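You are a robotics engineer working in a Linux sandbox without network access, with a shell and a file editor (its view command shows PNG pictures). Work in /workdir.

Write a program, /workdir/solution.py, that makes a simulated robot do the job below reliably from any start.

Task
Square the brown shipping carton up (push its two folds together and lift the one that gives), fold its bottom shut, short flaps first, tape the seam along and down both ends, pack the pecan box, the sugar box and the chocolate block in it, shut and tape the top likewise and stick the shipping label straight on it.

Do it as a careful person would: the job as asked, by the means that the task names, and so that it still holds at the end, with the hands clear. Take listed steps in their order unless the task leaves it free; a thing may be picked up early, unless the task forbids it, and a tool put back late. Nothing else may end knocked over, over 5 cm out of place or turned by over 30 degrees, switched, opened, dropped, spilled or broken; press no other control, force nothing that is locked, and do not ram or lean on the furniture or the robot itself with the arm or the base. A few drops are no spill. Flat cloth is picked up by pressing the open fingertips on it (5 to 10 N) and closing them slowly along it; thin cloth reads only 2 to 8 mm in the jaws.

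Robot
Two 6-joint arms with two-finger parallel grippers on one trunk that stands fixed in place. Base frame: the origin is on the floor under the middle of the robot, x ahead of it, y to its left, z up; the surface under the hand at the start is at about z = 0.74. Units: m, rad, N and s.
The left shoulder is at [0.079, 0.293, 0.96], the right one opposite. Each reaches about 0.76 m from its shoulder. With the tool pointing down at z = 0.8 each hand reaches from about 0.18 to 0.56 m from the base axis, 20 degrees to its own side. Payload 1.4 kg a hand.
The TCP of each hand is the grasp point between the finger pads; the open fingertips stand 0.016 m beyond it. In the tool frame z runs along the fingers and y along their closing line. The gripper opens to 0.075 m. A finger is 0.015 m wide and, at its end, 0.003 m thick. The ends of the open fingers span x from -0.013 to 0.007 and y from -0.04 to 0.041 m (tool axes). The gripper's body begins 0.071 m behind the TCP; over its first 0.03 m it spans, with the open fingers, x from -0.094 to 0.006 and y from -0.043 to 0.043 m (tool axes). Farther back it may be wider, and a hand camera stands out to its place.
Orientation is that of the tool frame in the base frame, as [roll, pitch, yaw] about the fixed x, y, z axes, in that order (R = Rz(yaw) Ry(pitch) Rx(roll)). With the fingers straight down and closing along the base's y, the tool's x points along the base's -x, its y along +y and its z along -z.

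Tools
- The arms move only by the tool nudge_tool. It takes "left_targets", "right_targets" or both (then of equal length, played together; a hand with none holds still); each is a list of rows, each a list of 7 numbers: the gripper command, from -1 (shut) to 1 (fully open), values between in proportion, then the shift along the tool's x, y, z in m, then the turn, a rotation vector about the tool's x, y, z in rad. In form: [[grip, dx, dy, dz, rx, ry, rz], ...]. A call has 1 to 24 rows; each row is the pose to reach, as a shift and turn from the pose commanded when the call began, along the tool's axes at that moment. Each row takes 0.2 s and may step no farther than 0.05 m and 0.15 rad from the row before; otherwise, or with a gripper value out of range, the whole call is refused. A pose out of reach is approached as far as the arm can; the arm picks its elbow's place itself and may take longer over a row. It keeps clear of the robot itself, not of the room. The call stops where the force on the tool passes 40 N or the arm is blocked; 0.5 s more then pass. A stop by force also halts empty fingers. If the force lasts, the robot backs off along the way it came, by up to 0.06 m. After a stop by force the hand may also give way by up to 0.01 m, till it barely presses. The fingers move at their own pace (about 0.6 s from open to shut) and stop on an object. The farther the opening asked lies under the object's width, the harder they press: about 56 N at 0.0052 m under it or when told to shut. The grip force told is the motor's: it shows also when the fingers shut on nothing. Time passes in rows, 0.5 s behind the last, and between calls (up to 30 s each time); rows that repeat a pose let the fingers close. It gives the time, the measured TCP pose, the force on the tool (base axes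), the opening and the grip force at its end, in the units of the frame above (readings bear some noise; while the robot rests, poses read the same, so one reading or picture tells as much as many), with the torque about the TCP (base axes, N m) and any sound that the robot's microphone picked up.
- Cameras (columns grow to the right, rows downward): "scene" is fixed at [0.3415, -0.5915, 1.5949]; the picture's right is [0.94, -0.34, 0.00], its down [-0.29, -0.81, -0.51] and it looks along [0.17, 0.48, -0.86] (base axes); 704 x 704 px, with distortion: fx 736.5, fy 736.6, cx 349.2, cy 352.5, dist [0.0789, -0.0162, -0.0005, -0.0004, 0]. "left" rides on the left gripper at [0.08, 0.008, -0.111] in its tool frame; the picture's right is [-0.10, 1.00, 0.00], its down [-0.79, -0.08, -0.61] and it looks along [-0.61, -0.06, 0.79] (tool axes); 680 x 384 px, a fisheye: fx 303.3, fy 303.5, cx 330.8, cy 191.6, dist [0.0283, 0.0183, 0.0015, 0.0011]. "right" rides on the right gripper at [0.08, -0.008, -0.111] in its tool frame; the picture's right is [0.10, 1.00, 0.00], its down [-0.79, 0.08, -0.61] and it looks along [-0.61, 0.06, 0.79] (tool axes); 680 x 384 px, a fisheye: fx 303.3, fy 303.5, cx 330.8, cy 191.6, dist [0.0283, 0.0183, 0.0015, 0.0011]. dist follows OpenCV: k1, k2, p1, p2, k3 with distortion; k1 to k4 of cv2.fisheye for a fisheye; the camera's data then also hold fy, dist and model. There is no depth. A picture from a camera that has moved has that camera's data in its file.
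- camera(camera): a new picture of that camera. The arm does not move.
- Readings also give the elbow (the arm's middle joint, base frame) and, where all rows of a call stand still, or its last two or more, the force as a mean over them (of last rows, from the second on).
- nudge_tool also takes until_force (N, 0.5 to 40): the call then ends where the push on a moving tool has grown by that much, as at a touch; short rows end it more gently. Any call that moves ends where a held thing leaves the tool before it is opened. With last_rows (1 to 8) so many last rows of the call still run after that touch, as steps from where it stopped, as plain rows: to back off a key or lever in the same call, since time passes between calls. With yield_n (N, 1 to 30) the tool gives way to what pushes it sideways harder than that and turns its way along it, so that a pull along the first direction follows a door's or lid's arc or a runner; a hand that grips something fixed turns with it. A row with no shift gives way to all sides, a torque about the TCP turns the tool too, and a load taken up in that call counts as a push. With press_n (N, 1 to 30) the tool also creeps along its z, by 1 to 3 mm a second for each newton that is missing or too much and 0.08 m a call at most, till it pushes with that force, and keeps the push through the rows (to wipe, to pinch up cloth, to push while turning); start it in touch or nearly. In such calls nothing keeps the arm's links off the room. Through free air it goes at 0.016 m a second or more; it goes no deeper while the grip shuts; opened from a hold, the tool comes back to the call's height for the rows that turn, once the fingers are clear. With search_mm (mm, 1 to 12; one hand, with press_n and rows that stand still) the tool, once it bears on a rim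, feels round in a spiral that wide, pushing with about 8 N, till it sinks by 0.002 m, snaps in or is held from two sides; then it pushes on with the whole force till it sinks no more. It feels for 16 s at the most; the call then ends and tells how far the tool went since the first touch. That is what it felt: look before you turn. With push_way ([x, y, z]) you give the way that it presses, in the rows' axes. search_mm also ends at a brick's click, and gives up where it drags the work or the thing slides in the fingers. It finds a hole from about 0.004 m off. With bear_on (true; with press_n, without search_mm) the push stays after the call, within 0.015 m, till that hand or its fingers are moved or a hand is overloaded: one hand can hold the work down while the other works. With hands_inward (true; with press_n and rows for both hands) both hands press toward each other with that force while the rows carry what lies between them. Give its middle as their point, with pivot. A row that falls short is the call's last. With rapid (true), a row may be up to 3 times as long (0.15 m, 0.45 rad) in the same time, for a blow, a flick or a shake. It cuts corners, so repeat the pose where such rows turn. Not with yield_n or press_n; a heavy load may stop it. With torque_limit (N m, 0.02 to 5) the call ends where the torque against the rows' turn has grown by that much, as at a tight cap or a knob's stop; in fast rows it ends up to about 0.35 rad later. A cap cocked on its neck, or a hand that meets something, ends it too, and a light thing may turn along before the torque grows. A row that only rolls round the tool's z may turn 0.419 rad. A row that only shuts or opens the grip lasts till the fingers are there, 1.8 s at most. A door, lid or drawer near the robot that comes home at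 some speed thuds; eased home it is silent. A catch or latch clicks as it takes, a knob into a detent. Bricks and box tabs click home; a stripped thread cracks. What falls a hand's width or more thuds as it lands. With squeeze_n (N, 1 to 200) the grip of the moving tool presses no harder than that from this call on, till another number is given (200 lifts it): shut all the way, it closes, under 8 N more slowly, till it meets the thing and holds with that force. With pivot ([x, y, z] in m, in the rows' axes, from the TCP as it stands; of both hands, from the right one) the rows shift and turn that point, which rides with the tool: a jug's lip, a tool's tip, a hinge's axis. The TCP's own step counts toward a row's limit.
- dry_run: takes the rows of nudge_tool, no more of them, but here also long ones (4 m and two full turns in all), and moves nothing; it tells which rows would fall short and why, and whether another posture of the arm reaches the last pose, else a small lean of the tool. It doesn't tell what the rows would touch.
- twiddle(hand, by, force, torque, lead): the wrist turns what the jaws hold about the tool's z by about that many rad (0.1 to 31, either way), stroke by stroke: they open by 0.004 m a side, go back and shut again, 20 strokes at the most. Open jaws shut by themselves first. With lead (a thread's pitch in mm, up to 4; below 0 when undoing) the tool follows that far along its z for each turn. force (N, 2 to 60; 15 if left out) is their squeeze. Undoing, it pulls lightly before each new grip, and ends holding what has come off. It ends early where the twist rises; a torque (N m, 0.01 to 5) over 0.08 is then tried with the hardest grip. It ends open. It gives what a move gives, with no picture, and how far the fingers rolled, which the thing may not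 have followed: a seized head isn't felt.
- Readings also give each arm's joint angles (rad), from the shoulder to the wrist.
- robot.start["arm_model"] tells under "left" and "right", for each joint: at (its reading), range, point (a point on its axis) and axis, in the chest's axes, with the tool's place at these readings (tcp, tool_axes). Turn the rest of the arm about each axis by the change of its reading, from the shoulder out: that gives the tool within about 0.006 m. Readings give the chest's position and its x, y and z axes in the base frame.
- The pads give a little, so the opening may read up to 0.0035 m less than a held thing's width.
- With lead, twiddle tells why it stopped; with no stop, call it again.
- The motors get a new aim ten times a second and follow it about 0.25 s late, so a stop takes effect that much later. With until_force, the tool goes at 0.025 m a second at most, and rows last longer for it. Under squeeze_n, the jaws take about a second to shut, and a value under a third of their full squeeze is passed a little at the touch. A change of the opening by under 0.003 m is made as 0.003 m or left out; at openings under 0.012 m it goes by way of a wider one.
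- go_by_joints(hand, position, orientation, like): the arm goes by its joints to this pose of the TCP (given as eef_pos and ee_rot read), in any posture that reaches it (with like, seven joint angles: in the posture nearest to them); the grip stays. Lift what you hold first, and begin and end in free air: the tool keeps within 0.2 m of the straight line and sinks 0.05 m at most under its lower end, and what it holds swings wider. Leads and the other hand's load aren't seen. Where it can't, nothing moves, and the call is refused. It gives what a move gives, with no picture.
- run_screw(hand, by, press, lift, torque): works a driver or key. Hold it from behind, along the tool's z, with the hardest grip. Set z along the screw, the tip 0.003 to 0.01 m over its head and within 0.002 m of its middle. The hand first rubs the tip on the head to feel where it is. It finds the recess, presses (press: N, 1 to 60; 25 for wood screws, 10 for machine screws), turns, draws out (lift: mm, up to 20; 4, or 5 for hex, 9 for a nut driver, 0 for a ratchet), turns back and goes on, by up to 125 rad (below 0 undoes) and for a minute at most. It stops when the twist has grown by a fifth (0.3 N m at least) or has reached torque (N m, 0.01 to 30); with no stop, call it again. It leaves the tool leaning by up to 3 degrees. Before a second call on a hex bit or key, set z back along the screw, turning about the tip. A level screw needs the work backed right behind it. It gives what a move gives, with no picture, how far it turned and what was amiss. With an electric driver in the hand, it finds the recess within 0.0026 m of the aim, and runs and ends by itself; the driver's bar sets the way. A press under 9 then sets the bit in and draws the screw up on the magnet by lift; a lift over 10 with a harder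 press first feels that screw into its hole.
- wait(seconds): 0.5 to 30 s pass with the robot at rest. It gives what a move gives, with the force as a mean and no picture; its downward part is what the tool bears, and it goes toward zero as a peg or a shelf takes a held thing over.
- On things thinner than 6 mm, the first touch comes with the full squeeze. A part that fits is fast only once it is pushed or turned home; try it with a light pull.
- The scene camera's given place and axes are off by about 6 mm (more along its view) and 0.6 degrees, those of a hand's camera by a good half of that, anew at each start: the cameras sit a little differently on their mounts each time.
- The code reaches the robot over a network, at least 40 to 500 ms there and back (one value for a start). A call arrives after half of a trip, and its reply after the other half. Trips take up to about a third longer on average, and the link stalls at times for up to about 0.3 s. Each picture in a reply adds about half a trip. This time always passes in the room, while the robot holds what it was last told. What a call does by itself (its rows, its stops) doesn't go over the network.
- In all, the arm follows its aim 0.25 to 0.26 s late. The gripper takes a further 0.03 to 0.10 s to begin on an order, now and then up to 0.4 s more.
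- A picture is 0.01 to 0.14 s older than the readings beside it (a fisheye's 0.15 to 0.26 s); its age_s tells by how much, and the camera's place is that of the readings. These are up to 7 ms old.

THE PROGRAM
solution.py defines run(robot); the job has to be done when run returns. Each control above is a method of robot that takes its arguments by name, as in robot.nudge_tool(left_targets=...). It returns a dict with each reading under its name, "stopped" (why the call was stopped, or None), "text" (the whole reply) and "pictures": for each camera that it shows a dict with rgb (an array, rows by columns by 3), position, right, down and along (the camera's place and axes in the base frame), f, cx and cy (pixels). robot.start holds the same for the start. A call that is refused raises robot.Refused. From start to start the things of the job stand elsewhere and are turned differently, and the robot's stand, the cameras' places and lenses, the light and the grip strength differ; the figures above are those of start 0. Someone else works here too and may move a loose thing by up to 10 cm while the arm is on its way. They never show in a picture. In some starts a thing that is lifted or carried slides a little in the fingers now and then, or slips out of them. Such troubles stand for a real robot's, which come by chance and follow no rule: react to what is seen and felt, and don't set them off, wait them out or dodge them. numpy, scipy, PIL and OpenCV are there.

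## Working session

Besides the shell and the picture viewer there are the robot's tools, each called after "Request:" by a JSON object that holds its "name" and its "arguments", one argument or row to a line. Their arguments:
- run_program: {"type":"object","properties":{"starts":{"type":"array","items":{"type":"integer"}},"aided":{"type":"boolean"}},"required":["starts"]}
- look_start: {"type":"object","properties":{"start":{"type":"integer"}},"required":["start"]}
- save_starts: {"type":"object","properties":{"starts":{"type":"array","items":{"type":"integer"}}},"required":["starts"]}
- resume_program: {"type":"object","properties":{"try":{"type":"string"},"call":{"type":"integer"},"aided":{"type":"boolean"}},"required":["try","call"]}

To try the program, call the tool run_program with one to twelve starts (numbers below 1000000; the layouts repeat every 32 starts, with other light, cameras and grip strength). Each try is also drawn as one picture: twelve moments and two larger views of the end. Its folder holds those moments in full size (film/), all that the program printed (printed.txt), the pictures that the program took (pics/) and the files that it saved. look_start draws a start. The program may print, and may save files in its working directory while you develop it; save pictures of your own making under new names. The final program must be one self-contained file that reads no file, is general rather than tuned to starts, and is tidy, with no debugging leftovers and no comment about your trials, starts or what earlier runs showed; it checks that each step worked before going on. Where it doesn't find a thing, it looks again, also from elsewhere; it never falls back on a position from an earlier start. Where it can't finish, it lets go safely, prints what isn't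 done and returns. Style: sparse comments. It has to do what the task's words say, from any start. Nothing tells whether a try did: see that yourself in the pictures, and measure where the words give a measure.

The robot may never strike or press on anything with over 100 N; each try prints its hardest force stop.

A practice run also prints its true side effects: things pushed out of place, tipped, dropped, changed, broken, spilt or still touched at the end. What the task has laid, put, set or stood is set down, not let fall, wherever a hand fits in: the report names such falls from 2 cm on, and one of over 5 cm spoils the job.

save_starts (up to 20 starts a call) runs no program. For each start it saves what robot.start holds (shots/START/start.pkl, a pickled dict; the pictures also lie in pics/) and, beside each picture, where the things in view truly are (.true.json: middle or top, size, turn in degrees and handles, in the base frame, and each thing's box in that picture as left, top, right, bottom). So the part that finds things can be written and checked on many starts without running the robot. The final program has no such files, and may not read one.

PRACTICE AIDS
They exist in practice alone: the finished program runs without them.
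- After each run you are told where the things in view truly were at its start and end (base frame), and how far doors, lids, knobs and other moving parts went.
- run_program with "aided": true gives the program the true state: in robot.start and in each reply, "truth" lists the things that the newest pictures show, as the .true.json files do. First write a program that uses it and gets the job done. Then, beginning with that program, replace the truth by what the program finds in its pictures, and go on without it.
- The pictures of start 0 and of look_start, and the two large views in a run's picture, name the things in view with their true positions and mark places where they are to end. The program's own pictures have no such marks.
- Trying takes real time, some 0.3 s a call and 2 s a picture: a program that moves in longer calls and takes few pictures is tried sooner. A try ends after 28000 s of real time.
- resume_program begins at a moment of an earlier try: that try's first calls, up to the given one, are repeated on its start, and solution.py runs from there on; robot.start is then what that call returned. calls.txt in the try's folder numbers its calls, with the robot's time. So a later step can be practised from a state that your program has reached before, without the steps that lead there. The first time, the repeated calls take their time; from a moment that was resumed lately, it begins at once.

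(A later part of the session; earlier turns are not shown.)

```bash
cd /workdir; cat src/f_fold.py
```

```text
# ---------------------------------------------------------------- folding

FLAT_PLACE, TUCK_PLACE, SEAM_PLACE, ROLL_PLACE = vec(0.42, 0.02, 0), vec(0.41, -0.04, 10), vec(0.45, 0, 65), vec(0.47, 0, 76)
RING = np.array([vec(0.14 * cos(a), 0.14 * sin(a), z) for a in range(0, 360, 10) for z in (TABLE + 0.01, FEEDER_TOP)])
PAD, ASTRIDE, PRISING, SLIDING = vec(0.007, 0, 0.016), 0.045, 0.016, 47
ALONG_FOLDS = 0, -0.03, 0.03
LONG_FLAP = {'left': 'far', 'right': 'near'}
SQUEEZE = (17, 15), (22, 18), (30, 18), (38, 16), (45, 14), (48, 13), (55, 13), (65, 11.5), (75, 10), (85, 9), (95, 8.5)


def between(a, b, n):
    return np.linspace(a, b, n)


def near(place, reach, step, turns=(0,)):
    """Places round this one."""
    ticks = np.arange(-reach, reach + 1e-6, step)
    return [place + shift for shift in itertools.product(ticks, ticks, turns)]


def shifted(place, left, ahead=0.0):
    return place + Rz(place[2]) @ vec(ahead, left, 0)


def fingertip(h, place, point, tilt, force=(0, 0, 0), pitch=20, at=TIP):
    """A fingertip at a point given about the flat carton's middle."""
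    G = Rz(place[2])
    return touch(h, vec(*place[:2], TABLE) + G @ point, G @ Rx(-SIDE[h] * tilt) @ Ry(-pitch) @ DOWN, G @ force, at)


def pressing(h, start, place, down, ahead=np.zeros(3), up=0.0):
    """A fingertip on this hand's half of the flat carton, at a spot that was well clear of the trunk at the start."""
    out = np.clip(0.32 - start[0] + SIDE[h] * 0.11 * sin(start[2]), 0.01, 0.08)
    return fingertip(h, place, vec(out, SIDE[h] * 0.11, 0.011 + up), 10, Rz(-place[2]) @ ahead - down * Z)


def folds(angle):
    """The left fold and the right one, once the walls have opened by this angle."""
    left = vec(0, 0.19, CARD)
    return left, left + vec(0, -LENGTH - WIDTH * cos(angle), WIDTH * sin(angle))


def slid(place, angle, share=1.0):
    """The carton slides to the right as it opens, so that it needs no more room than it did flat."""
    return shifted(place, -share * WIDTH * (1 - cos(np.clip(angle, SLIDING, 90)) / cos(SLIDING)))


def prop(place, angle, force, up):
    """The edge of the left fingertips in the crease of their fold. At first they stand on the table as a stop."""
    A, C = folds(angle)
    push = force * unit(C - A)
    height, load = (-0.003, vec(0, min(0, 4 + push[1]), -8 * (up == 0))) if angle < SLIDING else (0.004, push * (0, 1, 0.7))
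    return fingertip('left', place, A + (height + up) * Z, np.interp(angle, [55, 105], [25, 57]), load, 14, PAD - 0.003 * Y)


def prise(h, place, angle, force=0.0, down=0.0, off=0.0, up=0.0):
    """One right fingertip in the crease of its fold; it gets its height from the other, which rests on the table."""
    A, C = folds(angle)
    return prop(place, angle, force, up) if h == 'left' else fingertip(
        h, place, C + vec(0, -off, up - 0.002), 25, force * unit(A - C) - down * Z, 12, PAD + (0.003 + PRISING / 2) * Y)


def squeeze(h, place, angle, force=0.0, off=0.0, up=0.0):
    """Once the walls have parted, the shut right fingers lie against their fold."""
    A, C = folds(angle)
    return prop(place, angle, force, up) if h == 'left' else fingertip(
        h, place, C + vec(0, -0.004 * ramp(angle, 20, 90) - off, up - 0.012), np.interp(angle, [20, 90], [7, -15]), force * unit(A - C))


def overbend(place, angle, force, up=0.0):
    slant = np.interp(angle, [105, 135], [22, 5])
    return fingertip('right', place, folds(angle)[1] + vec(0, -0.006, up - 0.006), -20, force * vec(0, sin(slant), -cos(slant)))


def pinch(k, name, angle, along, lean, roll):
    """The jaws across a flap; lean turns the fingers in the flap's plane."""
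    hinge, d, n = k.flap(name, angle)
    side = k.v if name in SIDE else k.u
    z = side * sin(lean) - d * cos(lean)
    return hinge + 0.057 * d + along * side, frame(z, cross(roll * n, z))


def poke(k, h, angle, force=0.0, facing=0.0, off=0.0, r=0.056):
    """Shut fingers on this hand's short flap, r from its hinge; they push square to a flap at the angle facing."""
    hinge, d, n = k.flap(h, angle)
    R = k.R @ Ry(-15) @ Rx(-SIDE[h] * np.interp(angle, [30, 100], [35, 22])) @ DOWN
    return touch(h, hinge + r * d + (0.004 + off) * n - 0.02 * k.v, R, -force * k.flap(h, facing)[2])


def tuck(k, h, angle, force=0.0, off=0.0):
    """Likewise, but turned to reach down into the carton."""
    hinge, d, n = k.flap(h, angle)
    s, Q, lean = SIDE[h], k.R @ Ry(-8), np.interp(angle, [50, 135], [38, 25])
    z = Q @ vec(0, -s * sin(lean), -cos(lean))
    return touch(h, hinge + 0.043 * d + (0.002 + off) * n + 0.01 * k.v, frame(z, cross(s * Q @ X, z)), -force * n, PAD)


def shove(k, h, angle, force=0.0, facing=90.0, off=0.0, ahead=np.zeros(3), r=None, u=0.065, tilt=None):
    """Shut fingers on this hand's long flap, with the seam running toward the robot."""
    hinge, d, n = k.flap(LONG_FLAP[h], angle)
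    R = k.R @ Rz(-90) @ Rx(-SIDE[h] * (tilt or np.interp(angle, [30, 90], [45, 30]))) @ Ry(-20) @ DOWN
    point = hinge + (r or np.interp(angle, [0, 70], [0.054, 0.06])) * d + (0.004 + off) * n + u * k.u
    return touch(h, point, R, ahead - force * k.flap(LONG_FLAP[h], facing)[2])


def on_flap(k, name, tip):
    """The angle to which a fingertip at this point has taken a flap, and how far it is from the hinge."""
    hinge, up, out = k.flap(name, 0)
    inward, high = (hinge - tip) @ out, (tip - hinge) @ up
    return deg(np.arctan2(inward, high)), np.hypot(inward, high)


def astride(k, force=0.0, off=0.0, up=0.0):
    """The left fingers on both sides of their long flap: one backs it, the other holds the near short flap down."""
    point = k.at(WIDTH / 2 + CARD + off, 0.075 + 1.6 * max(0, up - 0.015), up - 0.008)
    return touch('left', point, k.R @ Rz(-90) @ Rx(-5) @ Ry(-53) @ DOWN, -force * k.v - 2 * (up == 0) * Z, TIP + ASTRIDE / 2 * Y)


def span(k, v, u, force, z=0.002):
    """The left hand's fingertips on the shut flaps; its jaws open across the seam."""
    return touch('left', k.at(v, u, z), k.R @ Rz(-90) @ Ry(-35) @ DOWN, -force * Z, PAD)


def clasp(h, place, angle, clear=0.0, force=0.0, off=0.0):
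    """Level fingers on a long wall: the left tip is a pivot, and the open right jaws roll the carton about it."""
    k = carton(place, Rx(angle), SHUT, OPEN)
    slant, lean = (14, 31) if h == 'left' else (angle + 48, np.interp(angle, [0, 30, 90], [11, 7, 4]))
    n, T = SIDE[h] * k.v, Rz(place[2] - 90) @ Ry(slant)
    z = T[:, 0] * sin(lean) - n * cos(lean)
    point = k.c + clear * Z + (WIDTH / 2 + CARD + 0.002 + off) * n + 0.035 * k.u + 0.01 * k.R[:, 2]
    return touch(h, point, Rz(np.clip(place[2], 74, 84) - place[2]) @ frame(z, cross(-T[:, 2], z)), 0.5 * (clear > 0) * Z - force * n)


class Folder(Looker):
    """Handles the carton."""

    def both(self, pose, *steps, **options):
        """Moves both hands through pose(hand, *step)."""
        self.move({h: [pose(h, *step) for step in steps] for h in SIDE}, **options)

    def gap(self, P, place, *but):
        """How far points about a place stay from the things on the table."""
        return distance(self.boxes('table', *but), P @ Rz(place[2]).T + vec(*place[:2], 0)).min()

    def carton_spot(self, place, swing=0.0):
        """The place nearest to this one with room for the carton to turn, and to swing this far to the right."""
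        return choose(near(place, 0.06, 0.01), lambda p: norm((p - place) * (1.5, 1, 0)) / 8,
                      lambda p: (self.gap(RING, shifted(p, -far), 'carton', 'flat carton') for far in {0, swing}), 0.015)

    def room_at_folds(self, place):
        for pose, *steps in ((prise, (2, 0, 0, 0.03, 0.001)), (prise, (2, 0, 0, 0.03, 0.05), (10, 26)), (squeeze, (12, 0, 0.01), (60, 12), (95, 9))):
            for h in SIDE:
                yield self.ease(h, [pose(h, slid(place, step[0]), *step) for step in steps], ('table', 'flat carton', 'carton'), 0)

    def flat_spot(self, now):
        """Where to square the carton: near the usual place, with room for it and for both hands."""
        P = lattice(KINDS['flat carton'].solid, 0.02)

        def cost(option):
            place, along = option
            return 0.04 * norm((place - FLAT_PLACE) * (1.5, 1, 0.004)) + 0.05 * abs(along) - 0.001 * (place is now)

        def worth(option):
            place, along = option
            yield place[0] - 0.388
            yield 0.007 + self.gap(P, place, 'flat carton')
            yield from self.room_at_folds(shifted(place, 0.014, along))
            yield from (0.012 + self.gap(P, p, 'flat carton') for p in between(place, now, 5)[1:4])
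            yield from (self.ease(h, [pressing(h, now, place, 8, -3 * X)], ('table', 'flat carton'), 0) for h in SIDE)

        return choose(itertools.product([now, *near(FLAT_PLACE, 0.14, 0.02, (0, -10, 10, -20, 20))], ALONG_FOLDS), cost, worth, 0.012)[0]

    def drag_flat(self):
        """Slides the flat carton under two fingertips to where it can be squared."""
        place = self.find('flat carton', SIDE)
        goal = self.flat_spot(place)
        for _ in range(4):
            self.say('flat', place, '->', goal, choose.most)  # DEV
            if norm((goal - place) * (1, 1, 0.002)) < 0.015:
                break
            for h in SIDE:
                self.travel(h, pressing(h, place, place, 0, up=0.05), 0)
            if self.still_there('flat carton', 'scene', *SIDE):
                way = {h: pressing(h, place, goal, 0)[0] - pressing(h, place, place, 0)[0] for h in SIDE}
                self.both(pressing, (place, place, 0), (place, place, 8))
                self.move({h: [pressing(h, place, p, 8, 3.5 * unit(way[h])) for p in between(place, goal, 5)] for h in SIDE}, step=0.012)
                self.move({h: [self.pose(h), back(self.pose(h), 0.05)] for h in SIDE})
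            place = self.find('flat carton', SIDE)
        return place

    def push_folds(self, pose, *steps, step=0.012):
        """Takes both hands through (place, angle, force) steps; gives how much farther apart they are than the folds would be."""
        self.both(pose, *steps, step=step, at_once=True)
        spare = norm(self.tip('left') - self.tip('right')) - norm(np.subtract(*folds(steps[-1][1])))
        self.peek('push %s spare %d lag %s' % (steps[-1][1:], spare * 1e3, [round(norm(self.sent[h][0] - self.read(h)[0]) * 1e3) for h in SIDE]))  # DEV
        if spare < -0.04 and steps[-1][1] < SLIDING:
            raise Trouble('a fingertip has slid off its fold')
        return spare

    def part_walls(self, place):
        """Pushes the flat carton's folds together and lifts the right one."""
        self.approach(*((h, prise(h, place, 2, 0, 0, 0.03, 0.05), opening) for h, opening in (('left', 0), ('right', PRISING))))
        self.both(prise, (place, 2, 0, 0, 0.03, 0.018))
        self.both(prise, (place, 2, 0, 5, 0.03), step=0.005)
        down = (2, 3, 1.2)[self.attempt % 3]
        self.both(prise, (place, 2, 0, down, 0.03), step=0.003)
        self.both(prise, (place, 2, 2, down), (place, 2, 8, 3), step=0.003)
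        shut = self.push_folds(prise, (place, 7, 14), (place, 7, 17))
        spare = self.push_folds(prise, *((place, *step) for step in ((8, 22), (9, 27), (12, 27), (22, 22), (33, 18))), step=0.009)
        self.both(prise, (place, 20, 12), (place, 12, 5), (place, 12, 0, 0, 0.02))
        if spare > shut + 0.008:
            raise Trouble('the folds do not give')
        self.jaws('right', 0)

    def bend_over(self, place):
        """Holds the walls well past upright, so that they spring back to square."""
        tip = (self.tip('right') - vec(*place[:2], TABLE)) @ Rz(place[2])
        angle = 180 - deg(np.arcsin(np.clip((tip[2] + 0.008) / WIDTH, 0.8, 0.96)))
        place = shifted(place, tip[1] + 0.006 - folds(angle)[1][1])
        self.go('right', overbend(place, angle, 8))
        self.withdraw('left', 0.1, aside=0.055 * Rz(place[2]) @ Y)
        self.go('right', *(overbend(place, a, 10) for a in between(angle, 139, 4)[1:]))
        self.wait(15)
        self.peek('over %d' % angle)  # DEV
        self.go('right', *(overbend(place, *step) for step in ((110, 5), (90, 0, 0.005), (75, 0, 0.04))))

    def square(self):
        angle = 90 + self.carton.skew if self.carton else 0
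        if 87.5 < angle < 98:
            return
        flat, angle = angle < 8.5, max(angle, 12)
        if flat:
            if self.carton:
                self.note('flat carton', self.carton.place)
                del self.world['carton']
            self.carton = None
            place = self.drag_flat()
            del self.world['flat carton']
            self.expect(carton(place, LYING, OPEN, OPEN)._replace(skew=-88.0).put(place))
        place, share = shifted(self.carton.place, 0.014 + WIDTH / 2 * (cos(90 + self.carton.skew) - 1)), np.interp(angle, [15, 35], [1, 0])
        outcomes = [self.carton._replace(skew=float(a - 90)).put(shifted(slid(place, a + 30, share), WIDTH / 2 * (1 - cos(a)))) for a in (90, 65, 40, 10)]
        place = shifted(place, 0, choose(ALONG_FOLDS, lambda a: 0.05 * abs(a), lambda a: self.room_at_folds(shifted(place, 0, a)), 0.012))
        self.say('at folds', place, choose.most)  # DEV
        with self.handling(*outcomes, skew=12):
            if flat:
                self.part_walls(place)
            else:
                self.approach(*((h, squeeze(h, place, angle, 0, 0.03, 0.06), 0) for h in SIDE))
                self.both(squeeze, (place, angle, 0, 0.03, 0.018), (place, angle, 0, 0.03), step=0.008)
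            self.both(squeeze, (place, angle, 0, 0.012), (place, angle, 3), step=0.008)
            self.peek('seated')  # DEV
            for low, high in ((0, SLIDING), (SLIDING, 80), (80, 100)):
                steps = [(slid(place, a, share), a, min(force, 3 + 2.5 * (a - angle))) for a, force in SQUEEZE if max(low, angle) < a < high]
                if steps and self.push_folds(squeeze, *steps, step=0.009) > 0.035:
                    raise Trouble('the folds do not give')
            self.bend_over(place)
        if not -2.5 < self.carton.skew < 8:
            raise Trouble('the carton is not square')

    def lug(self, h, poses):
        """Pinches a flap at the first pose, and takes the carton through the others."""
        self.approach((h, back(poses[0], 0.055), 0.05))
        self.go(h, poses[0])
        self.jaws(h, 0, squeeze_n=200)
        if not 0.001 < self.width(h) < 0.008:
            raise Trouble('no flap came between the fingers')
        self.go(h, *poses[1:])
        self.peek('lugged')  # DEV
        self.withdraw(h, 0.06, 0.05)

    def best_grasp(self, options):
        """Of (handicap, hand, poses) the hand and the poses that suit the arm best."""
        def whole(poses):
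            return [back(poses[0], 0.055), *poses, back(poses[-1], 0.035)]

        return choose(options, lambda o: 0.01 * (o[0] - min(0.35, margin(o[1], whole(o[2])))),
                      lambda o: [self.ease(o[1], whole(o[2]), ('carton', 'table'), 0.03)], 0.005)[1:]

    def swivel(self, place, within=0.025):
        """Drags the standing carton by a long flap to a place, unless it is there."""
        for _ in range(4):
            k = self.carton
            if norm((k.place - place) * (1, 1, 0.003)) < within:
                return
            way = [k.put(p) for p in between(k.place, place, 5)]
            with self.handling(way[-1], k):
                self.lug(*self.best_grasp(
                    (0.005 * abs(flex) + abs(along) + 0.001 * abs(lean), h, [pinch(s, name, flex, along, lean, roll) for s in way])
                    for h, name, along, lean, flex, roll in itertools.product(
                        SIDE, ('near', 'far'), (-0.05, 0, 0.05), (-40, -20, 0, 20, 40), (0, -12), (1, -1))))

    def stand_up(self):
        """Lifts the lying carton by its uppermost bottom flap, and sets it down on its top flaps."""
        k, goal = self.carton._replace(skew=0.0), self.carton_spot(TUCK_PLACE)
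        if k.R[2, 2] > 0.5:
            return

        def way(s, lean, swing, dip, flex):
            places = [k.place + (goal - k.place) * vec(t, t, 0) + ramp(t, 0.3, 1) * (s * swing - k.place[2]) * Z for t in between(0, 1, 8)]
            steps = [(k.put(p, Ry(84 * t - 84), 0.018), -7) for p, t in zip(places, between(0, 1, 8))]
            steps += [(k.put(places[-1], STANDING, -0.002), 0), (k.put(goal, STANDING), flex)]
            first = pinch(k, 'far', 0, 0, -s * lean, s)[0], pinch(k, 'far', -dip, 0, -s * lean, s)[1]
            return [first, *(pinch(c, 'far', angle, 0, -s * lean, s) for c, angle in steps)]

        options = [(0.002 * abs(lean - 35) + 0.002 * abs(s * swing - goal[2]) + 0.004 * (dip + flex), h, way(s, lean, swing, dip, flex))
                   for (h, s), lean, swing, dip, flex in itertools.product(SIDE.items(), (30, 40, 50), (10, 20, 30), (15, 25), (0, 8))]
        with self.handling(k.put(goal, STANDING), k, skew=6):
            self.lug(*self.best_grasp(options))
        if self.carton.R[2, 2] < 0.5:
            raise Trouble('the carton still lies on its side')

    def press_flap(self, h, name, pose, counter):
        """Pushes a flap down with the force that it asks for, while the other hand holds against that; gives the carton as it has slid."""
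        k, other, out = self.carton, OTHER[h], self.carton.flap(name, 0)[2]
        angle, force = 4, 2
        self.move({h: [pose(k, h, 0), pose(k, h, angle, force, 0)], other: [counter(0), counter(force)]}, step=0.01)
        start = self.tip(other)
        for _ in range(18):
            now = k._replace(c=k.c + ((self.tip(other) - start) @ out) * out)
            reached, r = on_flap(now, name, self.tip(h))
            self.say('shoved %d %d' % (angle, reached), 'r', r, 'slid', (now.c - k.c) @ out, '%.1f' % force, quiet=True)  # DEV
            if not 0.022 < r < 0.085 or reached > 110:
                raise Trouble('the fingertip has slid off the flap')
            if angle == 90 and reached > 72:
                self.move({h: [pose(now, h, 90, min(force + 4, 13), 90)], other: [counter(0)]}, step=0.01)
                return now
            force = np.clip(force + 0.2 * (angle - 4 - reached), 0, 14)
            angle, facing = min(90, reached + 19), reached + 11 + np.clip((r - 0.056) / 0.002, -8, 8)
            self.move({h: [pose(now, h, angle, force, facing)], other: [counter((force + 1) * cos(facing))]}, step=0.01)
        raise Trouble('a flap does not go down')

    def note_flaps(self, before, tips):
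        """The short flaps spring back by some 45 degrees from where the fingertips have taken them."""
        k, angles = self.carton, dict(zip(SIDE, before.upper))
        for h, tip in tips.items():
            reached, r = on_flap(k, h, tip)
            angles[h] = np.clip(reached - 45 if r > 0.022 else 0, angles[h], 90)
        self.say('flaps', np.round(list(angles.values())))  # DEV
        self.expect(k._replace(upper=(*angles.values(), *k.upper[2:])))

    def poke_flaps(self):
        k, tips = self.carton, {}
        with self.handling(k._replace(upper=(50, 50, 0, 0), skew=0.0), k, flaps=(15, 15, 3, 3)):
            self.approach(*((h, poke(k, h, 0, off=0.03), 0) for h in SIDE))
            self.both(partial(poke, k), (5, 1), (10, 2.5), (20, 4), (35, 4.5, 12), (65, 4.5, 45), (95, 4, 85), step=0.012)
            self.wait(3)
            self.peek('poked')  # DEV
            tips = {h: self.tip(h) for h in SIDE}
            self.both(partial(poke, k), (70,), (45, 0, 0, 0.01), (20, 0, 0, 0.04))
        self.note_flaps(k, tips)

    def poke_flap(self, h):
        """Folds the one short flap that still stands, with the other hand behind the opposite wall."""
        k, other, tips = self.carton, OTHER[h], {}
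        with self.handling(k._replace(upper=tuple(50 if name == h else angle for name, angle in zip(FLAPS, k.upper))), k, flaps=(15, 15, 3, 3)):
            self.approach((h, poke(k, h, 0, off=0.03), 0), (other, poke(k, other, 0, off=0.03, r=-0.012), 0))
            now = self.press_flap(h, h, poke, partial(poke, k, other, 0, r=-0.012))
            self.wait(3)
            tips = {h: self.tip(h)}
            self.move({h: [poke(now, h, 70), poke(now, h, 35, off=0.03)], other: [poke(now, other, 0, off=0.04, r=0.01)]})
        self.note_flaps(k, tips)

    def tuck_flaps(self):
        k, angles, tips = self.carton, dict.fromkeys(SIDE, 138), {}
        with self.handling(k._replace(upper=TUCKED), k, flaps=(10, 10, 3, 3)):
            self.approach(*((h, tuck(k, h, 45, off=0.035), 0) for h in SIDE))
            self.both(partial(tuck, k), (50,), (90, 4), (115, 5), (138, 6), step=0.012)
            for _ in range(3):
                angles = {h: min(165, angles[h] + 0.8 * (147 - max(110, on_flap(k, h, self.tip(h, PAD))[0]))) for h in SIDE}
                self.move({h: [tuck(k, h, angles[h], 6)] for h in SIDE}, step=0.008)
            self.wait(15)
            self.peek('tucked %d %d' % tuple(angles.values()))  # DEV
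            tips = {h: self.tip(h, PAD) for h in SIDE}
            self.both(partial(tuck, k), (110,), (80,), (50, 0, 0.03))
        self.note_flaps(k, tips)

    def fold_short(self):
        """Folds both short flaps in, so far that they stay level once they have sprung back."""
        self.swivel(self.carton_spot(TUCK_PLACE))
        if max(self.carton.upper[:2]) < 30:
            self.poke_flaps()
        for h, angle in zip(SIDE, self.carton.upper):
            if angle < 30:
                self.poke_flap(h)
        if min(self.carton.upper[:2]) > 30:
            self.tuck_flaps()
        if min(self.carton.upper[:2]) < 70:
            raise Trouble('a short flap has not stayed down')

    def fold_long(self):
        """Folds the long flaps down one by one, each against the other hand, and lets them spring half open."""
        k = self.carton
        with self.handling(*(k._replace(upper=(90, 90, *angles)) for angles in ((55, 55), (55, 0), (0, 0), (0, 55))), flaps=(1, 1, 10, 10)):
            self.approach(('left', astride(k, off=0.02, up=0.05), ASTRIDE))
            self.go('left', astride(k, off=0.02, up=0.025), astride(k, off=0.01))
            self.travel('right', shove(k, 'right', 0, off=0.03), 0)
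            k = self.press_flap('right', 'near', shove, partial(astride, k))
            self.expect(k._replace(upper=(90, 90, 55, k.upper[3])))
            self.go('left', astride(k, off=0.02), astride(k, off=0.02, up=0.05))
            self.travel('left', shove(k, 'left', 0, off=0.03), 0)
            k = self.press_flap('left', 'far', shove, lambda force: shove(k, 'right', 90, 10 + 0.8 * force, ahead=0.7 * force * k.v))
            self.wait(12)
            self.both(partial(shove, k), (70,), (45, 0, 0, 0.015))
        if min(self.carton.upper[2:]) < 40:
            raise Trouble('a long flap is not folded')

    def roll_on_end(self):
        """Lifts the carton between both hands, and rolls it forward by a quarter turn."""
        k, force = self.carton, 7
        goal = self.carton_spot(ROLL_PLACE)
        with self.handling(carton(goal - vec(0.02, 0, 0), ON_END, OPEN, SHUT), k.put(goal)):
            self.approach(*((h, clasp(h, k.place, 0, off=0.03), opening) for h, opening in (('left', 0), ('right', 0.068))))
            self.both(clasp, (k.place, 0), (k.place, 0, 0, force), (goal, 0, 0.008, force), step=0.01, turn=0.06)
            self.both(clasp, *((goal, angle, 0.012, force) for angle in between(7.5, 90, 12)), step=0.012, turn=0.07)
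            self.peek('rolled')  # DEV
            self.both(clasp, (goal, 90, -0.004, force), (goal, 90, -0.002), (goal, 90, 0, 0, 0.03), step=0.008)

    def roll_upright(self):
        """Lifts the carton by its uppermost top flap, so that it swings upright."""
        k = self.carton
        goal = self.carton_spot(TUCK_PLACE, 0.035)

        def way(lean):
            steps = [(k.put(k.place + (goal - k.place) * vec(t, t, ramp(t, 0.3, 1)), Rx(90 * t - 90), 0.015), 18 * t) for t in between(0, 1, 7)]
            steps += [(k.put(goal, STANDING), 8), (k.put(goal, STANDING, -0.001), 0)]
            return [pinch(k, 'right', 0, 0, lean, -1),
                    *(loaded('right', *pinch(s, 'right', a, 0, lean, -1), (s.c, 1.2 * Z)) for s, a in steps)]

        with self.handling(k.put(goal, STANDING), k):
            self.lug(*self.best_grasp([(0.004 * abs(lean - 22), 'right', way(lean)) for lean in (12, 22, 32)]))

    def turn_over(self):
        if self.carton.lower == OPEN:
            self.roll_on_end()
        if self.carton.lower == SHUT and self.carton.R[2, 2] < 0.5:
            self.roll_upright()
        if self.carton.lower == OPEN or self.carton.R[2, 2] < 0.5:
            raise Trouble('the carton is not upright')
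```

```bash
cd /workdir; cat src/d_body.py src/e_look.py
```

```text
# ---------------------------------------------------------------- moving

EMPTY = np.zeros((0, 4))
FRICTION = vec(0.3, 0.5, 0.5, 0.06, 0.04, 0.04)
JOINT_REACH = vec(0.45, 0.45, 0.35, 0.25, 0.2, 0.1)


class Slipped(Trouble):
    """What a hand held has left it."""


def margin(h, poses):
    return min(ik(h, *pose)[1] for pose in poses)


def choose(options, cost, worth, enough):
    """The option of the most worth less cost; its worth is the least of the figures that worth(option) gives, and enough at most."""
    best, most = None, -np.inf
    for price, option in sorted(((cost(option), option) for option in options), key=lambda pair: pair[0]):
        if enough - price <= most:
            break
        value = enough
        for figure in worth(option):
            value = min(value, figure)
            if value - price <= most:
                break
        else:
            best, most = option, value - price
    choose.most = most  # DEV
    return best


def find_way(q0, q1, room, want):
    """Joint angles by which to pass from q0 to q1 so that room(q) stays over want, or over what the ends have."""
    ends = [(q, room(q) - 0.003) for q in (q0, q1)]

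    def span(a, b):
        return norm((a - b) * JOINT_REACH)

    def free(a, b):
        n = int(span(a, b) / 0.015) + 1
        between = (a + (b - a) * i / n for i in sorted(range(1, n + 1), key=lambda i: -(i & -i)))
        return all(room(q) > min(want, *(gap + 0.15 * span(q, end) for end, gap in ends)) for q in between)

    if free(q0, q1):
        return [q1]
    rng, trees = np.random.default_rng(0), [[[q0]], [[q1]]]
    for turn in range(1500):
        this, that = trees[turn % 2], trees[1 - turn % 2]
        aim = np.clip(q0 + (q1 - q0) * rng.random() + rng.normal(size=6) * 0.45, LOW + 0.15, HIGH - 0.15)
        branch = min(this, key=lambda way: span(way[-1], aim))
        q = branch[-1] + (aim - branch[-1]) * min(1, rng.choice([0.04, 0.15]) / span(branch[-1], aim))
        if q[2] < 0.45 or not free(branch[-1], q):
            continue
        this.append(branch + [q])
        rest = min(that, key=lambda way: span(way[-1], q))
        if free(q, rest[-1]):
            way, short, i = (this[-1] + rest[::-1])[::1 - 2 * (turn % 2)], [], 0
            while i < len(way) - 1:
                i = next(j for j in range(len(way) - 1, i, -1) if j == i + 1 or free(way[i], way[j]))
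                short.append(way[i])
            return short
    return None


class Body:
    """Moves the arms in true poses, round what is known to be in the way."""

    def __init__(self, robot):
        self.robot, self.rig, self.reply, self.heard = robot, Rig(), robot.start, ''
        self.sent = {h: self.read(h) for h in SIDE}
        self.opening = {h: self.width(h) for h in SIDE}
        self.load = dict.fromkeys(SIDE, EMPTY)
        self.world = {'table': [box([0.77, 0, TABLE - 0.05], [1.2, 2, 0.1])]}

    def read(self, h):
        return vec(*self.reply[h + '_eef_pos']), Rotation.from_euler('xyz', self.reply[h + '_ee_rot']).as_matrix()

    def pose(self, h):
        return fk(h, self.rig.joints(h, self.read(h)))

    def aim(self, h):
        return fk(h, self.rig.joints(h, self.sent[h]))

    def tip(self, h, at=TIP):
        p, R = self.pose(h)
        return p + R @ at

    def width(self, h):
        return self.reply[h + '_width']

    def lag(self, h):
        return norm(self.read(h)[0] - self.sent[h][0])

    def push(self, h, point, *known):
        """The force that the arm exerts at this point, from how far its joints trail their aim."""
        q = ik(h, *self.read(h))[0]
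        spare = (ik(h, *self.sent[h])[0] - q) * STIFFNESS - sum(torques(h, q, *load) for load in known)
        return np.linalg.lstsq(np.column_stack([torques(h, q, point, e) / FRICTION for e in np.eye(3)]), spare / FRICTION, rcond=None)[0]

    def wait(self, seconds):
        self.reply = self.robot.wait(seconds=seconds)

    def rows(self, ways, step, turn):
        """The poses of both hands in steps, as the robot has to read them."""
        rows, at = {h: [] for h in ways}, {h: self.aim(h) for h in ways}
        for i in range(max(map(len, ways.values()))):
            to = {h: way[min(i, len(way) - 1)] for h, way in ways.items()}
            spin = {h: logr(to[h][1] @ at[h][1].T) for h in ways}
            n = int(max(max(norm(to[h][0] - at[h][0]) / step, norm(spin[h]) / turn) for h in ways) - 1e-6) + 1
            for h, (p, R) in at.items():
                poses = [(p + (to[h][0] - p) * t, rotv(spin[h] * t) @ R) for t in np.arange(1, n + 1) / n]
                if margin(h, poses) < -0.12:
                    raise Trouble(f'the {h} hand cannot reach {to[h][0].round(2)}')
                rows[h] += [self.rig.reading(h, pose) for pose in poses]
            at = to
        return rows

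    def move(self, ways, step=0.015, turn=0.1, opening=None, at_once=False, **options):
        """Takes each hand through its list of poses; the jaws go to their new opening along the way.

        A hard push has to pass within one call (at_once): an arm that ends a call far behind its aim counts as blocked.
        """
        rows, before = self.rows(ways, step, turn), dict(self.opening)
        total = max(map(len, rows.values()))
        if at_once and total > 24 and step < 0.04:
            return self.move(ways, 1.1 * step, min(0.14, 1.1 * turn), opening, at_once, **options)
        for part in np.array_split(np.arange(total), -(-total // 24)):
            targets = {}
            for h in ways:
                (p, R), widths = self.sent[h], np.linspace(before[h], (opening or before).get(h, before[h]), total + 1)[1:]
                targets[h + '_targets'] = [vec(np.clip(widths[i] / 0.0375 - 1, -1, 1), *R.T @ (rows[h][i][0] - p),
                                               *logr(R.T @ rows[h][i][1])).tolist() for i in part]
                self.opening[h] = widths[part[-1]]
            self.reply = self.robot.nudge_tool(**targets, **options)
            self.heard += str(self.reply.get('heard') or '')
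            self.sent.update({h: rows[h][part[-1]] for h in ways})
            why = self.reply['stopped'] or next((text for key, text in self.reply.items() if 'out of reach' in key), None)
            if why:
                nearly = not self.reply['stopped'] and all(self.lag(h) < 0.012 for h in ways)
                idle = {h: [self.aim(h)] for h in SIDE if h not in ways and self.reply['stopped']}
                self.sent = {h: self.read(h) if h in ways or h in idle else self.sent[h] for h in SIDE}
                if any(norm(self.aim(h)[0] - way[0][0]) > 0.01 for h, way in idle.items()):
                    self.move({**{h: [self.aim(h)] for h in ways}, **idle})
                if 'left the tool' in str(why):
                    self.load = dict.fromkeys(SIDE, EMPTY)
                    raise Slipped(why)
                if not nearly:
                    raise Trouble(why)

    def go(self, h, *poses, opening=None, **options):
        self.move({h: poses}, opening=None if opening is None else {h: opening}, **options)

    def jaws(self, h, opening, **options):
        self.go(h, self.aim(h), opening=opening, **options)

    def settle(self, h, pose):
        """Goes to a pose through free air, and makes up for most of what the joints' friction leaves."""
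        self.go(h, pose)
        for _ in range(2):
            short = pose[0] - self.pose(h)[0]
            if norm(short) > 0.002:
                self.go(h, (self.aim(h)[0] + 0.7 * np.clip(short, -0.008, 0.008), pose[1]))

    def shape(self, h, width=None):
        return np.vstack([hand_balls(self.width(h) if width is None else width), self.load[h]])

    def boxes(self, *but):
        return [b for name, boxes in self.world.items() if name not in but for b in boxes]

    def room(self, h, but=(), width=None, alone=False):
        """A function of the joint angles: how far this arm stays from everything else."""
        hand, boxes, o = self.shape(h, width), self.boxes(*but), OTHER[h]
        other = arm_balls(o, ik(o, *self.pose(o))[0], self.shape(o))

        def gap(q):
            B = arm_balls(h, q, hand)
            trunk = (distance(TRUNK, B[:len(hand), :3]) - B[:len(hand), 3]).min()
            return min((distance(boxes, B[:, :3]) - B[:, 3]).min(), 1 if alone else apart(B, other), trunk, 5 * trunk)
        return gap

    def ease(self, h, poses, but=(), width=None):
        """One figure, in m, for how well poses keep off things and off the joints' limits."""
        solved = [ik(h, *pose) for pose in poses]
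        least = 0.1 * (min(m for _, m in solved) - 0.03)
        if least < 0:
            return least - 0.05
        room = self.room(h, but, width, alone=True)
        return min(least, *(room(q) for q, _ in solved))

    def travel(self, h, pose, opening=None):
        """Takes a hand to a pose by a free way."""
        if opening is not None and abs(opening - self.opening[h]) > 0.003:
            self.jaws(h, opening)
        q0, (q1, spare), room = ik(h, *self.aim(h))[0], ik(h, *pose), self.room(h)
        if norm((q1 - q0) * JOINT_REACH) < 0.002:
            return
        way = spare > 0 and (find_way(q0, q1, room, 0.03) or find_way(q0, q1, room, 0.01))
        if not way:
            raise Trouble(f'the {h} hand has no free way to {pose[0].round(2)}')
        poses = [self.aim(h)]
        for a, b in zip([q0] + way, way):
            fine = [fk(h, q) for q in np.linspace(a, b, int(np.abs(b - a).max() / 0.01) + 2)]
            for this, (p, R) in zip(fine, fine[1:]):
                if norm(p - poses[-1][0]) > 0.04 or norm(logr(R @ poses[-1][1].T)) > 0.135:
                    poses.append(this)
            poses.append(fine[-1])
        self.go(h, *poses[1:], step=0.045, turn=0.14)
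        self.arrive(h, 0.07 if len(self.load[h]) else 0.016)

    def arrive(self, h, within):
        """Lets the arm come to rest; if it stays off its aim, that is given to it anew."""
        if self.lag(h) > within / 2:
            self.log_off(h, self.lag(h))  # DEV
            self.wait(0.5)
        if self.lag(h) > within:
            self.log_off(h, self.lag(h), True)  # DEV
            with suppress(self.robot.Refused):
                self.reply = self.robot.go_by_joints(hand=h, position=self.sent[h][0].tolist(), like=list(self.reply[h + '_joint angles']),
                                                     orientation=Rotation.from_matrix(self.sent[h][1]).as_euler('xyz').tolist())
            self.log_off(h, self.lag(h), True)  # DEV
            if self.reply['stopped']:
                self.sent = {h: self.read(h) for h in SIDE}
            if self.reply['stopped'] or self.lag(h) > within + 0.025:
                raise Trouble(f'the {h} hand does not get to its place')

    def withdraw(self, h, by=0.05, opening=None, aside=np.zeros(3)):
        """Lets off the push and backs the hand away along its fingers."""
        if opening is not None:
            self.go(h, self.pose(h))
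            self.jaws(h, opening)
        p, R = self.pose(h)
        ends = (back((p + share * aside, R), share * by) for share in (1, 0.75, 0.5))
        self.go(h, next((end for end in ends if margin(h, [end]) > 0), (p, R)), step=0.02)

    def let_go(self):
        """Lets off all push at once, opens the jaws if they hold something, and backs both hands away."""
        with suppress(Trouble):
            self.move({h: [self.pose(h)] for h in SIDE})
        for h in SIDE:
            with suppress(Trouble):
                self.load[h] = EMPTY
                self.withdraw(h, 0.06, max(self.opening[h], self.width(h) + 0.015) if self.width(h) > 0.001 else 0)

# ---------------------------------------------------------------- looking

EYE = vec(0.08, 0, -0.111)
WHERE = {'flat carton': ((0.45, 0, 0), (0.2, 0.22, 60)), 'leaflet': ((0.72, 0, 0), (0.2, 0.3, 35)),
         'label': ((0.57, 0.3, 0), (0.22, 0.25, 60)), 'sugar box': ((0.43, -0.2, 0), (0.27, 0.38, 100)),
         'pecan box': ((0.43, 0.2, 0), (0.27, 0.38, 100)), 'chocolate block': ((0.43, 0.2, 0), (0.27, 0.38, 100))}
GUN_HAUNTS = (0.58, -0.25), (0.45, -0.5), (0.68, -0.35)
SIDES = (65, 35), (25, 45), (95, 30), (0, 60)
ROUND_TRIP = (70, 35, 0.5, 0), (70, 35, 0.42, -50), (20, 50, 0.34, -50), (20, 50, 0.34, 0), (45, 35, 0.42, 50), (70, 50, 0.34, 50)


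def around(h, target, bearing, rise, far, spin=0):
    """The pose in which the hand's camera has the target in the free half of its picture."""
    d = Rz(-SIDE[h] * bearing) @ Ry(rise) @ X
    R = frame(d, -Z) @ Rz(SIDE[h] * spin) @ Ry(25.6)
    return target - far * d - R @ EYE, R


class Looker(Body):
    """Finds the things with the cameras."""

    def __init__(self, robot):
        super().__init__(robot)
        self.kinds, self.places, self.carton, self.gun_lie = dict(KINDS), {}, None, None
        self.views, self.look_again, self.attempt = [], None, 0

    def shoot(self, name):
        picture = self.robot.camera(camera=name)['pictures'][name]
        return View(name, picture, {h: self.read(h) for h in SIDE}, {h: hand_balls(self.width(h)) for h in SIDE}, self.rig)

    def vantage(self, h, target, far, side):
        """A pose within reach that shows the target, as nearly as may be from this (bearing, rise)."""
        want = vec(*side, far * 300)
        options = itertools.product(range(-45, 121, 15), (20, 35, 45, 60, 75), far * vec(0.7, 0.85, 1, 1.2) * 300)
        room = self.room(h)
        for bearing, rise, reach in sorted(options, key=lambda option: norm((option - want) * (0.6, 1, 1))):
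            pose = around(h, target, bearing, rise, reach / 300)
            q, spare = ik(h, *pose)
            if spare > 0.15 and room(q) > 0.04:
                return pose
        raise Trouble(f'the {h} hand has no place to look from')

    def watch(self, target, hands=SIDE, far=0.45, attempt=0):
        for h in sorted(hands, key=lambda h: -SIDE[h] * self.pose(h)[0][1], reverse=True):
            self.travel(h, self.vantage(h, target, far, SIDES[attempt % 4]))
        self.views = [self.shoot(name) for name in ('scene', *hands)]
        return self.views

    def note(self, name, place):
        self.places[name], self.world[name] = place, stood(self.kinds[name].solid, place)

    def match(self, name, views, guess, least_share=0.0):
        """The thing's place if the views show it near the guess."""
        fits = []
        for x, y in ((0, 0), (0, 0.012), (0, -0.012), (0.012, 0), (-0.012, 0)):
            fits.append(fit(views, on_table(self.kinds[name].edges), guess + Rz(guess[2]) @ vec(x, y, 0), vec(0.02, 0.02, 12),
                            self.boxes(name, 'table', 'unknown'), (16, 10, 6, 4, 3), 0.008))
            if fits[-1][1] > 0.75 or fits[0][1] < 0.25:
                break
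        place, share, length = max(fits, key=lambda found: found[1])
        self.log_match(name, guess, place, share, length)  # DEV
        if share > max(least_share, self.kinds[name].least_share) and share * length > 0.1:
            self.note(name, place)
            return place
        return None

    def seek(self, name, views):
        if name in self.places and (place := self.match(name, views, self.places[name])) is not None:
            return place
        guess = search(views, KINDS[name].patches, *WHERE[name])
        return next((p for turn in (0, 30, -30) if (p := self.match(name, views, guess + turn * Z)) is not None), None)

    def still_there(self, name, *cameras):
        place = self.places[name]
        seen = self.match(name, [self.shoot(camera) for camera in cameras], place) if self.kinds[name].edges else place
        return seen is not None and norm((seen - place) * (1, 1, 0.001)) < 0.02

    def find(self, name, hands, views=()):
        """Looks for a thing, from ever other places, and gives (x, y, yaw)."""
        for attempt in range(-bool(views), 4):
            if attempt >= 0:
                about = self.places[name] if name in self.places and attempt < 2 else WHERE[name][0]
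                views = self.watch(vec(*about[:2], TABLE + 0.03), hands, 0.45 if len(hands) > 1 else 0.36, attempt)
            place = self.seek(name, views)
            if place is not None:
                return place
        raise Trouble(f'the {name} is not to be seen')

    def spot_gun(self, views=()):
        """Gives the gun's place. One that may have tumbled is looked at from several sides, and its lie is noted."""
        name, seen, lie = 'tape gun', list(views), self.places.get('tape gun')
        for attempt in range(7):
            if attempt or not views:
                with suppress(Trouble):
                    self.travel('right', self.vantage('right', vec(*lie[:2], TABLE + 0.03), 0.36, SIDES[attempt % 4]))
                seen = seen[-6:] + [self.shoot('scene'), self.shoot('right')]
            lie, score = search_gun(seen, [*TRUNK, *self.world.get('carton', ())])
            self.say('lie', lie, score)  # DEV
            sure, tilt = attempt > 1 and score > 30, np.abs(lie[3:]).max()
            if score < 12:
                lie = GUN_HAUNTS[attempt % 3]
            elif sure and tilt > 10:
                self.gun_lie, self.kinds[name] = lie, gun(lie)
                self.note(name, lie[:3])
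                return lie[:3]
            elif tilt < 16:
                self.gun_lie, self.kinds[name] = None, gun()
                place = self.match(name, seen, vec(*gun_at(lie)[0][:2], lie[2]), 0 if sure else 0.65)
                if place is not None:
                    return place
        raise Trouble('the tape gun is not to be seen')

    def calibrate(self):
        """Looks at the flat carton from many postures, and learns from that what the readings are off by."""
        self.world['unknown'] = [box([0.5, 0, TABLE], [0.5, 1.1, 0.16]), box([0.75, 0, 0.87], [0.2, 0.7, 0.27])]
        middle, kind = vec(0.44, 0, TABLE + 0.02), KINDS['flat carton']
        for h in SIDE:
            self.travel(h, around(h, middle, *ROUND_TRIP[0]), 0.075)
        for _ in range(3):
            views = [self.shoot(name) for name in ('scene', *SIDE)]
            for h, s in SIDE.items():
                low = [(vec(x, s * y, z), Rz(-s * yaw) @ Ry(-pitch) @ DOWN)
                       for x, y, z, yaw, pitch in ((0.42, 0.15, 0.88, 0, 20), (0.45, 0.05, 0.89, 75, 15), (0.38, 0.1, 0.9, 30, 45))]
                for pose in [around(h, middle, *view) for view in ROUND_TRIP[1:]] + low:
                    self.travel(h, pose)
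                    views.append(self.shoot(h))
                self.travel(h, around(h, middle, *ROUND_TRIP[0]))
            guess = search(views[:3], kind.patches, *WHERE['flat carton'])
            place, share, _ = fit(views, on_table(kind.edges), guess, vec(0.05, 0.05, 10), reach=(40, 30, 20, 12, 6, 4, 3), rig=self.rig)
            self.log_match('flat carton', guess, place, share, 0)  # DEV
            if share > 0.75:
                self.note('flat carton', place)
                for name in list(WHERE)[1:]:
                    self.find(name, ['left' if WHERE[name][0][1] > 0 else 'right'], views)
                self.spot_gun(views[::2])
                del self.world['unknown']
                return
            self.rig.error[:] = 0
        raise Trouble('the flat carton is not to be seen')

    def expect(self, k):
        self.carton, self.world['carton'] = k, k.plates()

    def match_carton(self, views, k, skew=3.0, flaps=4.0):
        """The carton that the views show at or near k, and the share of its outline that they bear out."""
        def shaped(v):
            return k._replace(skew=v[3], upper=tuple(v[4:8])).put(v[:3])

        def shape(v):
            return {'warm': shaped(v)._replace(lower=tuple(v[8:])).plates()}

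        def fitted(guess):
            doubt = np.r_[0.02, 0.02, 10, skew, np.broadcast_to(flaps, 4), [0.1 if angle else 4 for angle in k.lower]]
            values, share, length = fit(views, shape, np.r_[guess, k.skew, k.upper, k.lower], doubt, self.boxes('carton', 'table'), (20, 12, 8, 5, 3))
            self.log_carton(guess, shaped(values), share, length)  # DEV
            return shaped(values), share * min(1, length / 0.3)

        fits = [fitted(k.place)]
        if fits[0][1] < 0.78:
            fits.append(fitted(search(views, {'card': k.put(vec(0, 0, 0)).plates()}, k.place, (0.13, 0.13, 35), 500)))
        return max(fits, key=lambda found: found[1])

    def see_carton(self, *expected, enough=0.78, **doubts):
        """Looks at the carton, which is in one of these states."""
        self.look_again = partial(self.see_carton, *expected, enough=1, **doubts)
        for attempt in range(3):
            views, fits = self.watch(self.carton.c, attempt=attempt), []
            for k in expected:
                fits.append(self.match_carton(views, k, **doubts))
                if fits[-1][1] > enough:
                    break
            k, share = max(fits, key=lambda found: found[1])
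            if share > (0.55 if self.attempt < 2 else 0.45):
                self.look_again = None
                return self.expect(k)
        raise Trouble('the carton is not as expected')

    def approach(self, *stops):
        """Takes hands to the carton, each to (hand, pose, opening), and makes sure that it has not been moved meanwhile."""
        for stop in stops:
            self.travel(*stop)
        seen, share = self.match_carton([self.shoot(name) for name in ('scene', *SIDE)], self.carton)
        if share < 0.4:
            raise Trouble('the carton is not where it was')
        if share > 0.6 and norm((seen.place - self.carton.place) * (1, 1, 0.002)) > 0.022:
            self.expect(seen)
            raise Trouble('the carton has been moved')

    @contextmanager
    def handling(self, *outcomes, **doubts):
        """Looks afterwards which of these states the carton is in, even if the handling failed."""
        try:
            yield
            self.expect(outcomes[0])
        except Trouble as trouble:
            print(trouble)
            self.failed('handling', trouble)  # DEV
            self.let_go()
            self.world['carton'] = self.world['carton'] + outcomes[0].plates()
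            doubts['enough'] = 1
        self.see_carton(*outcomes, **doubts)
```

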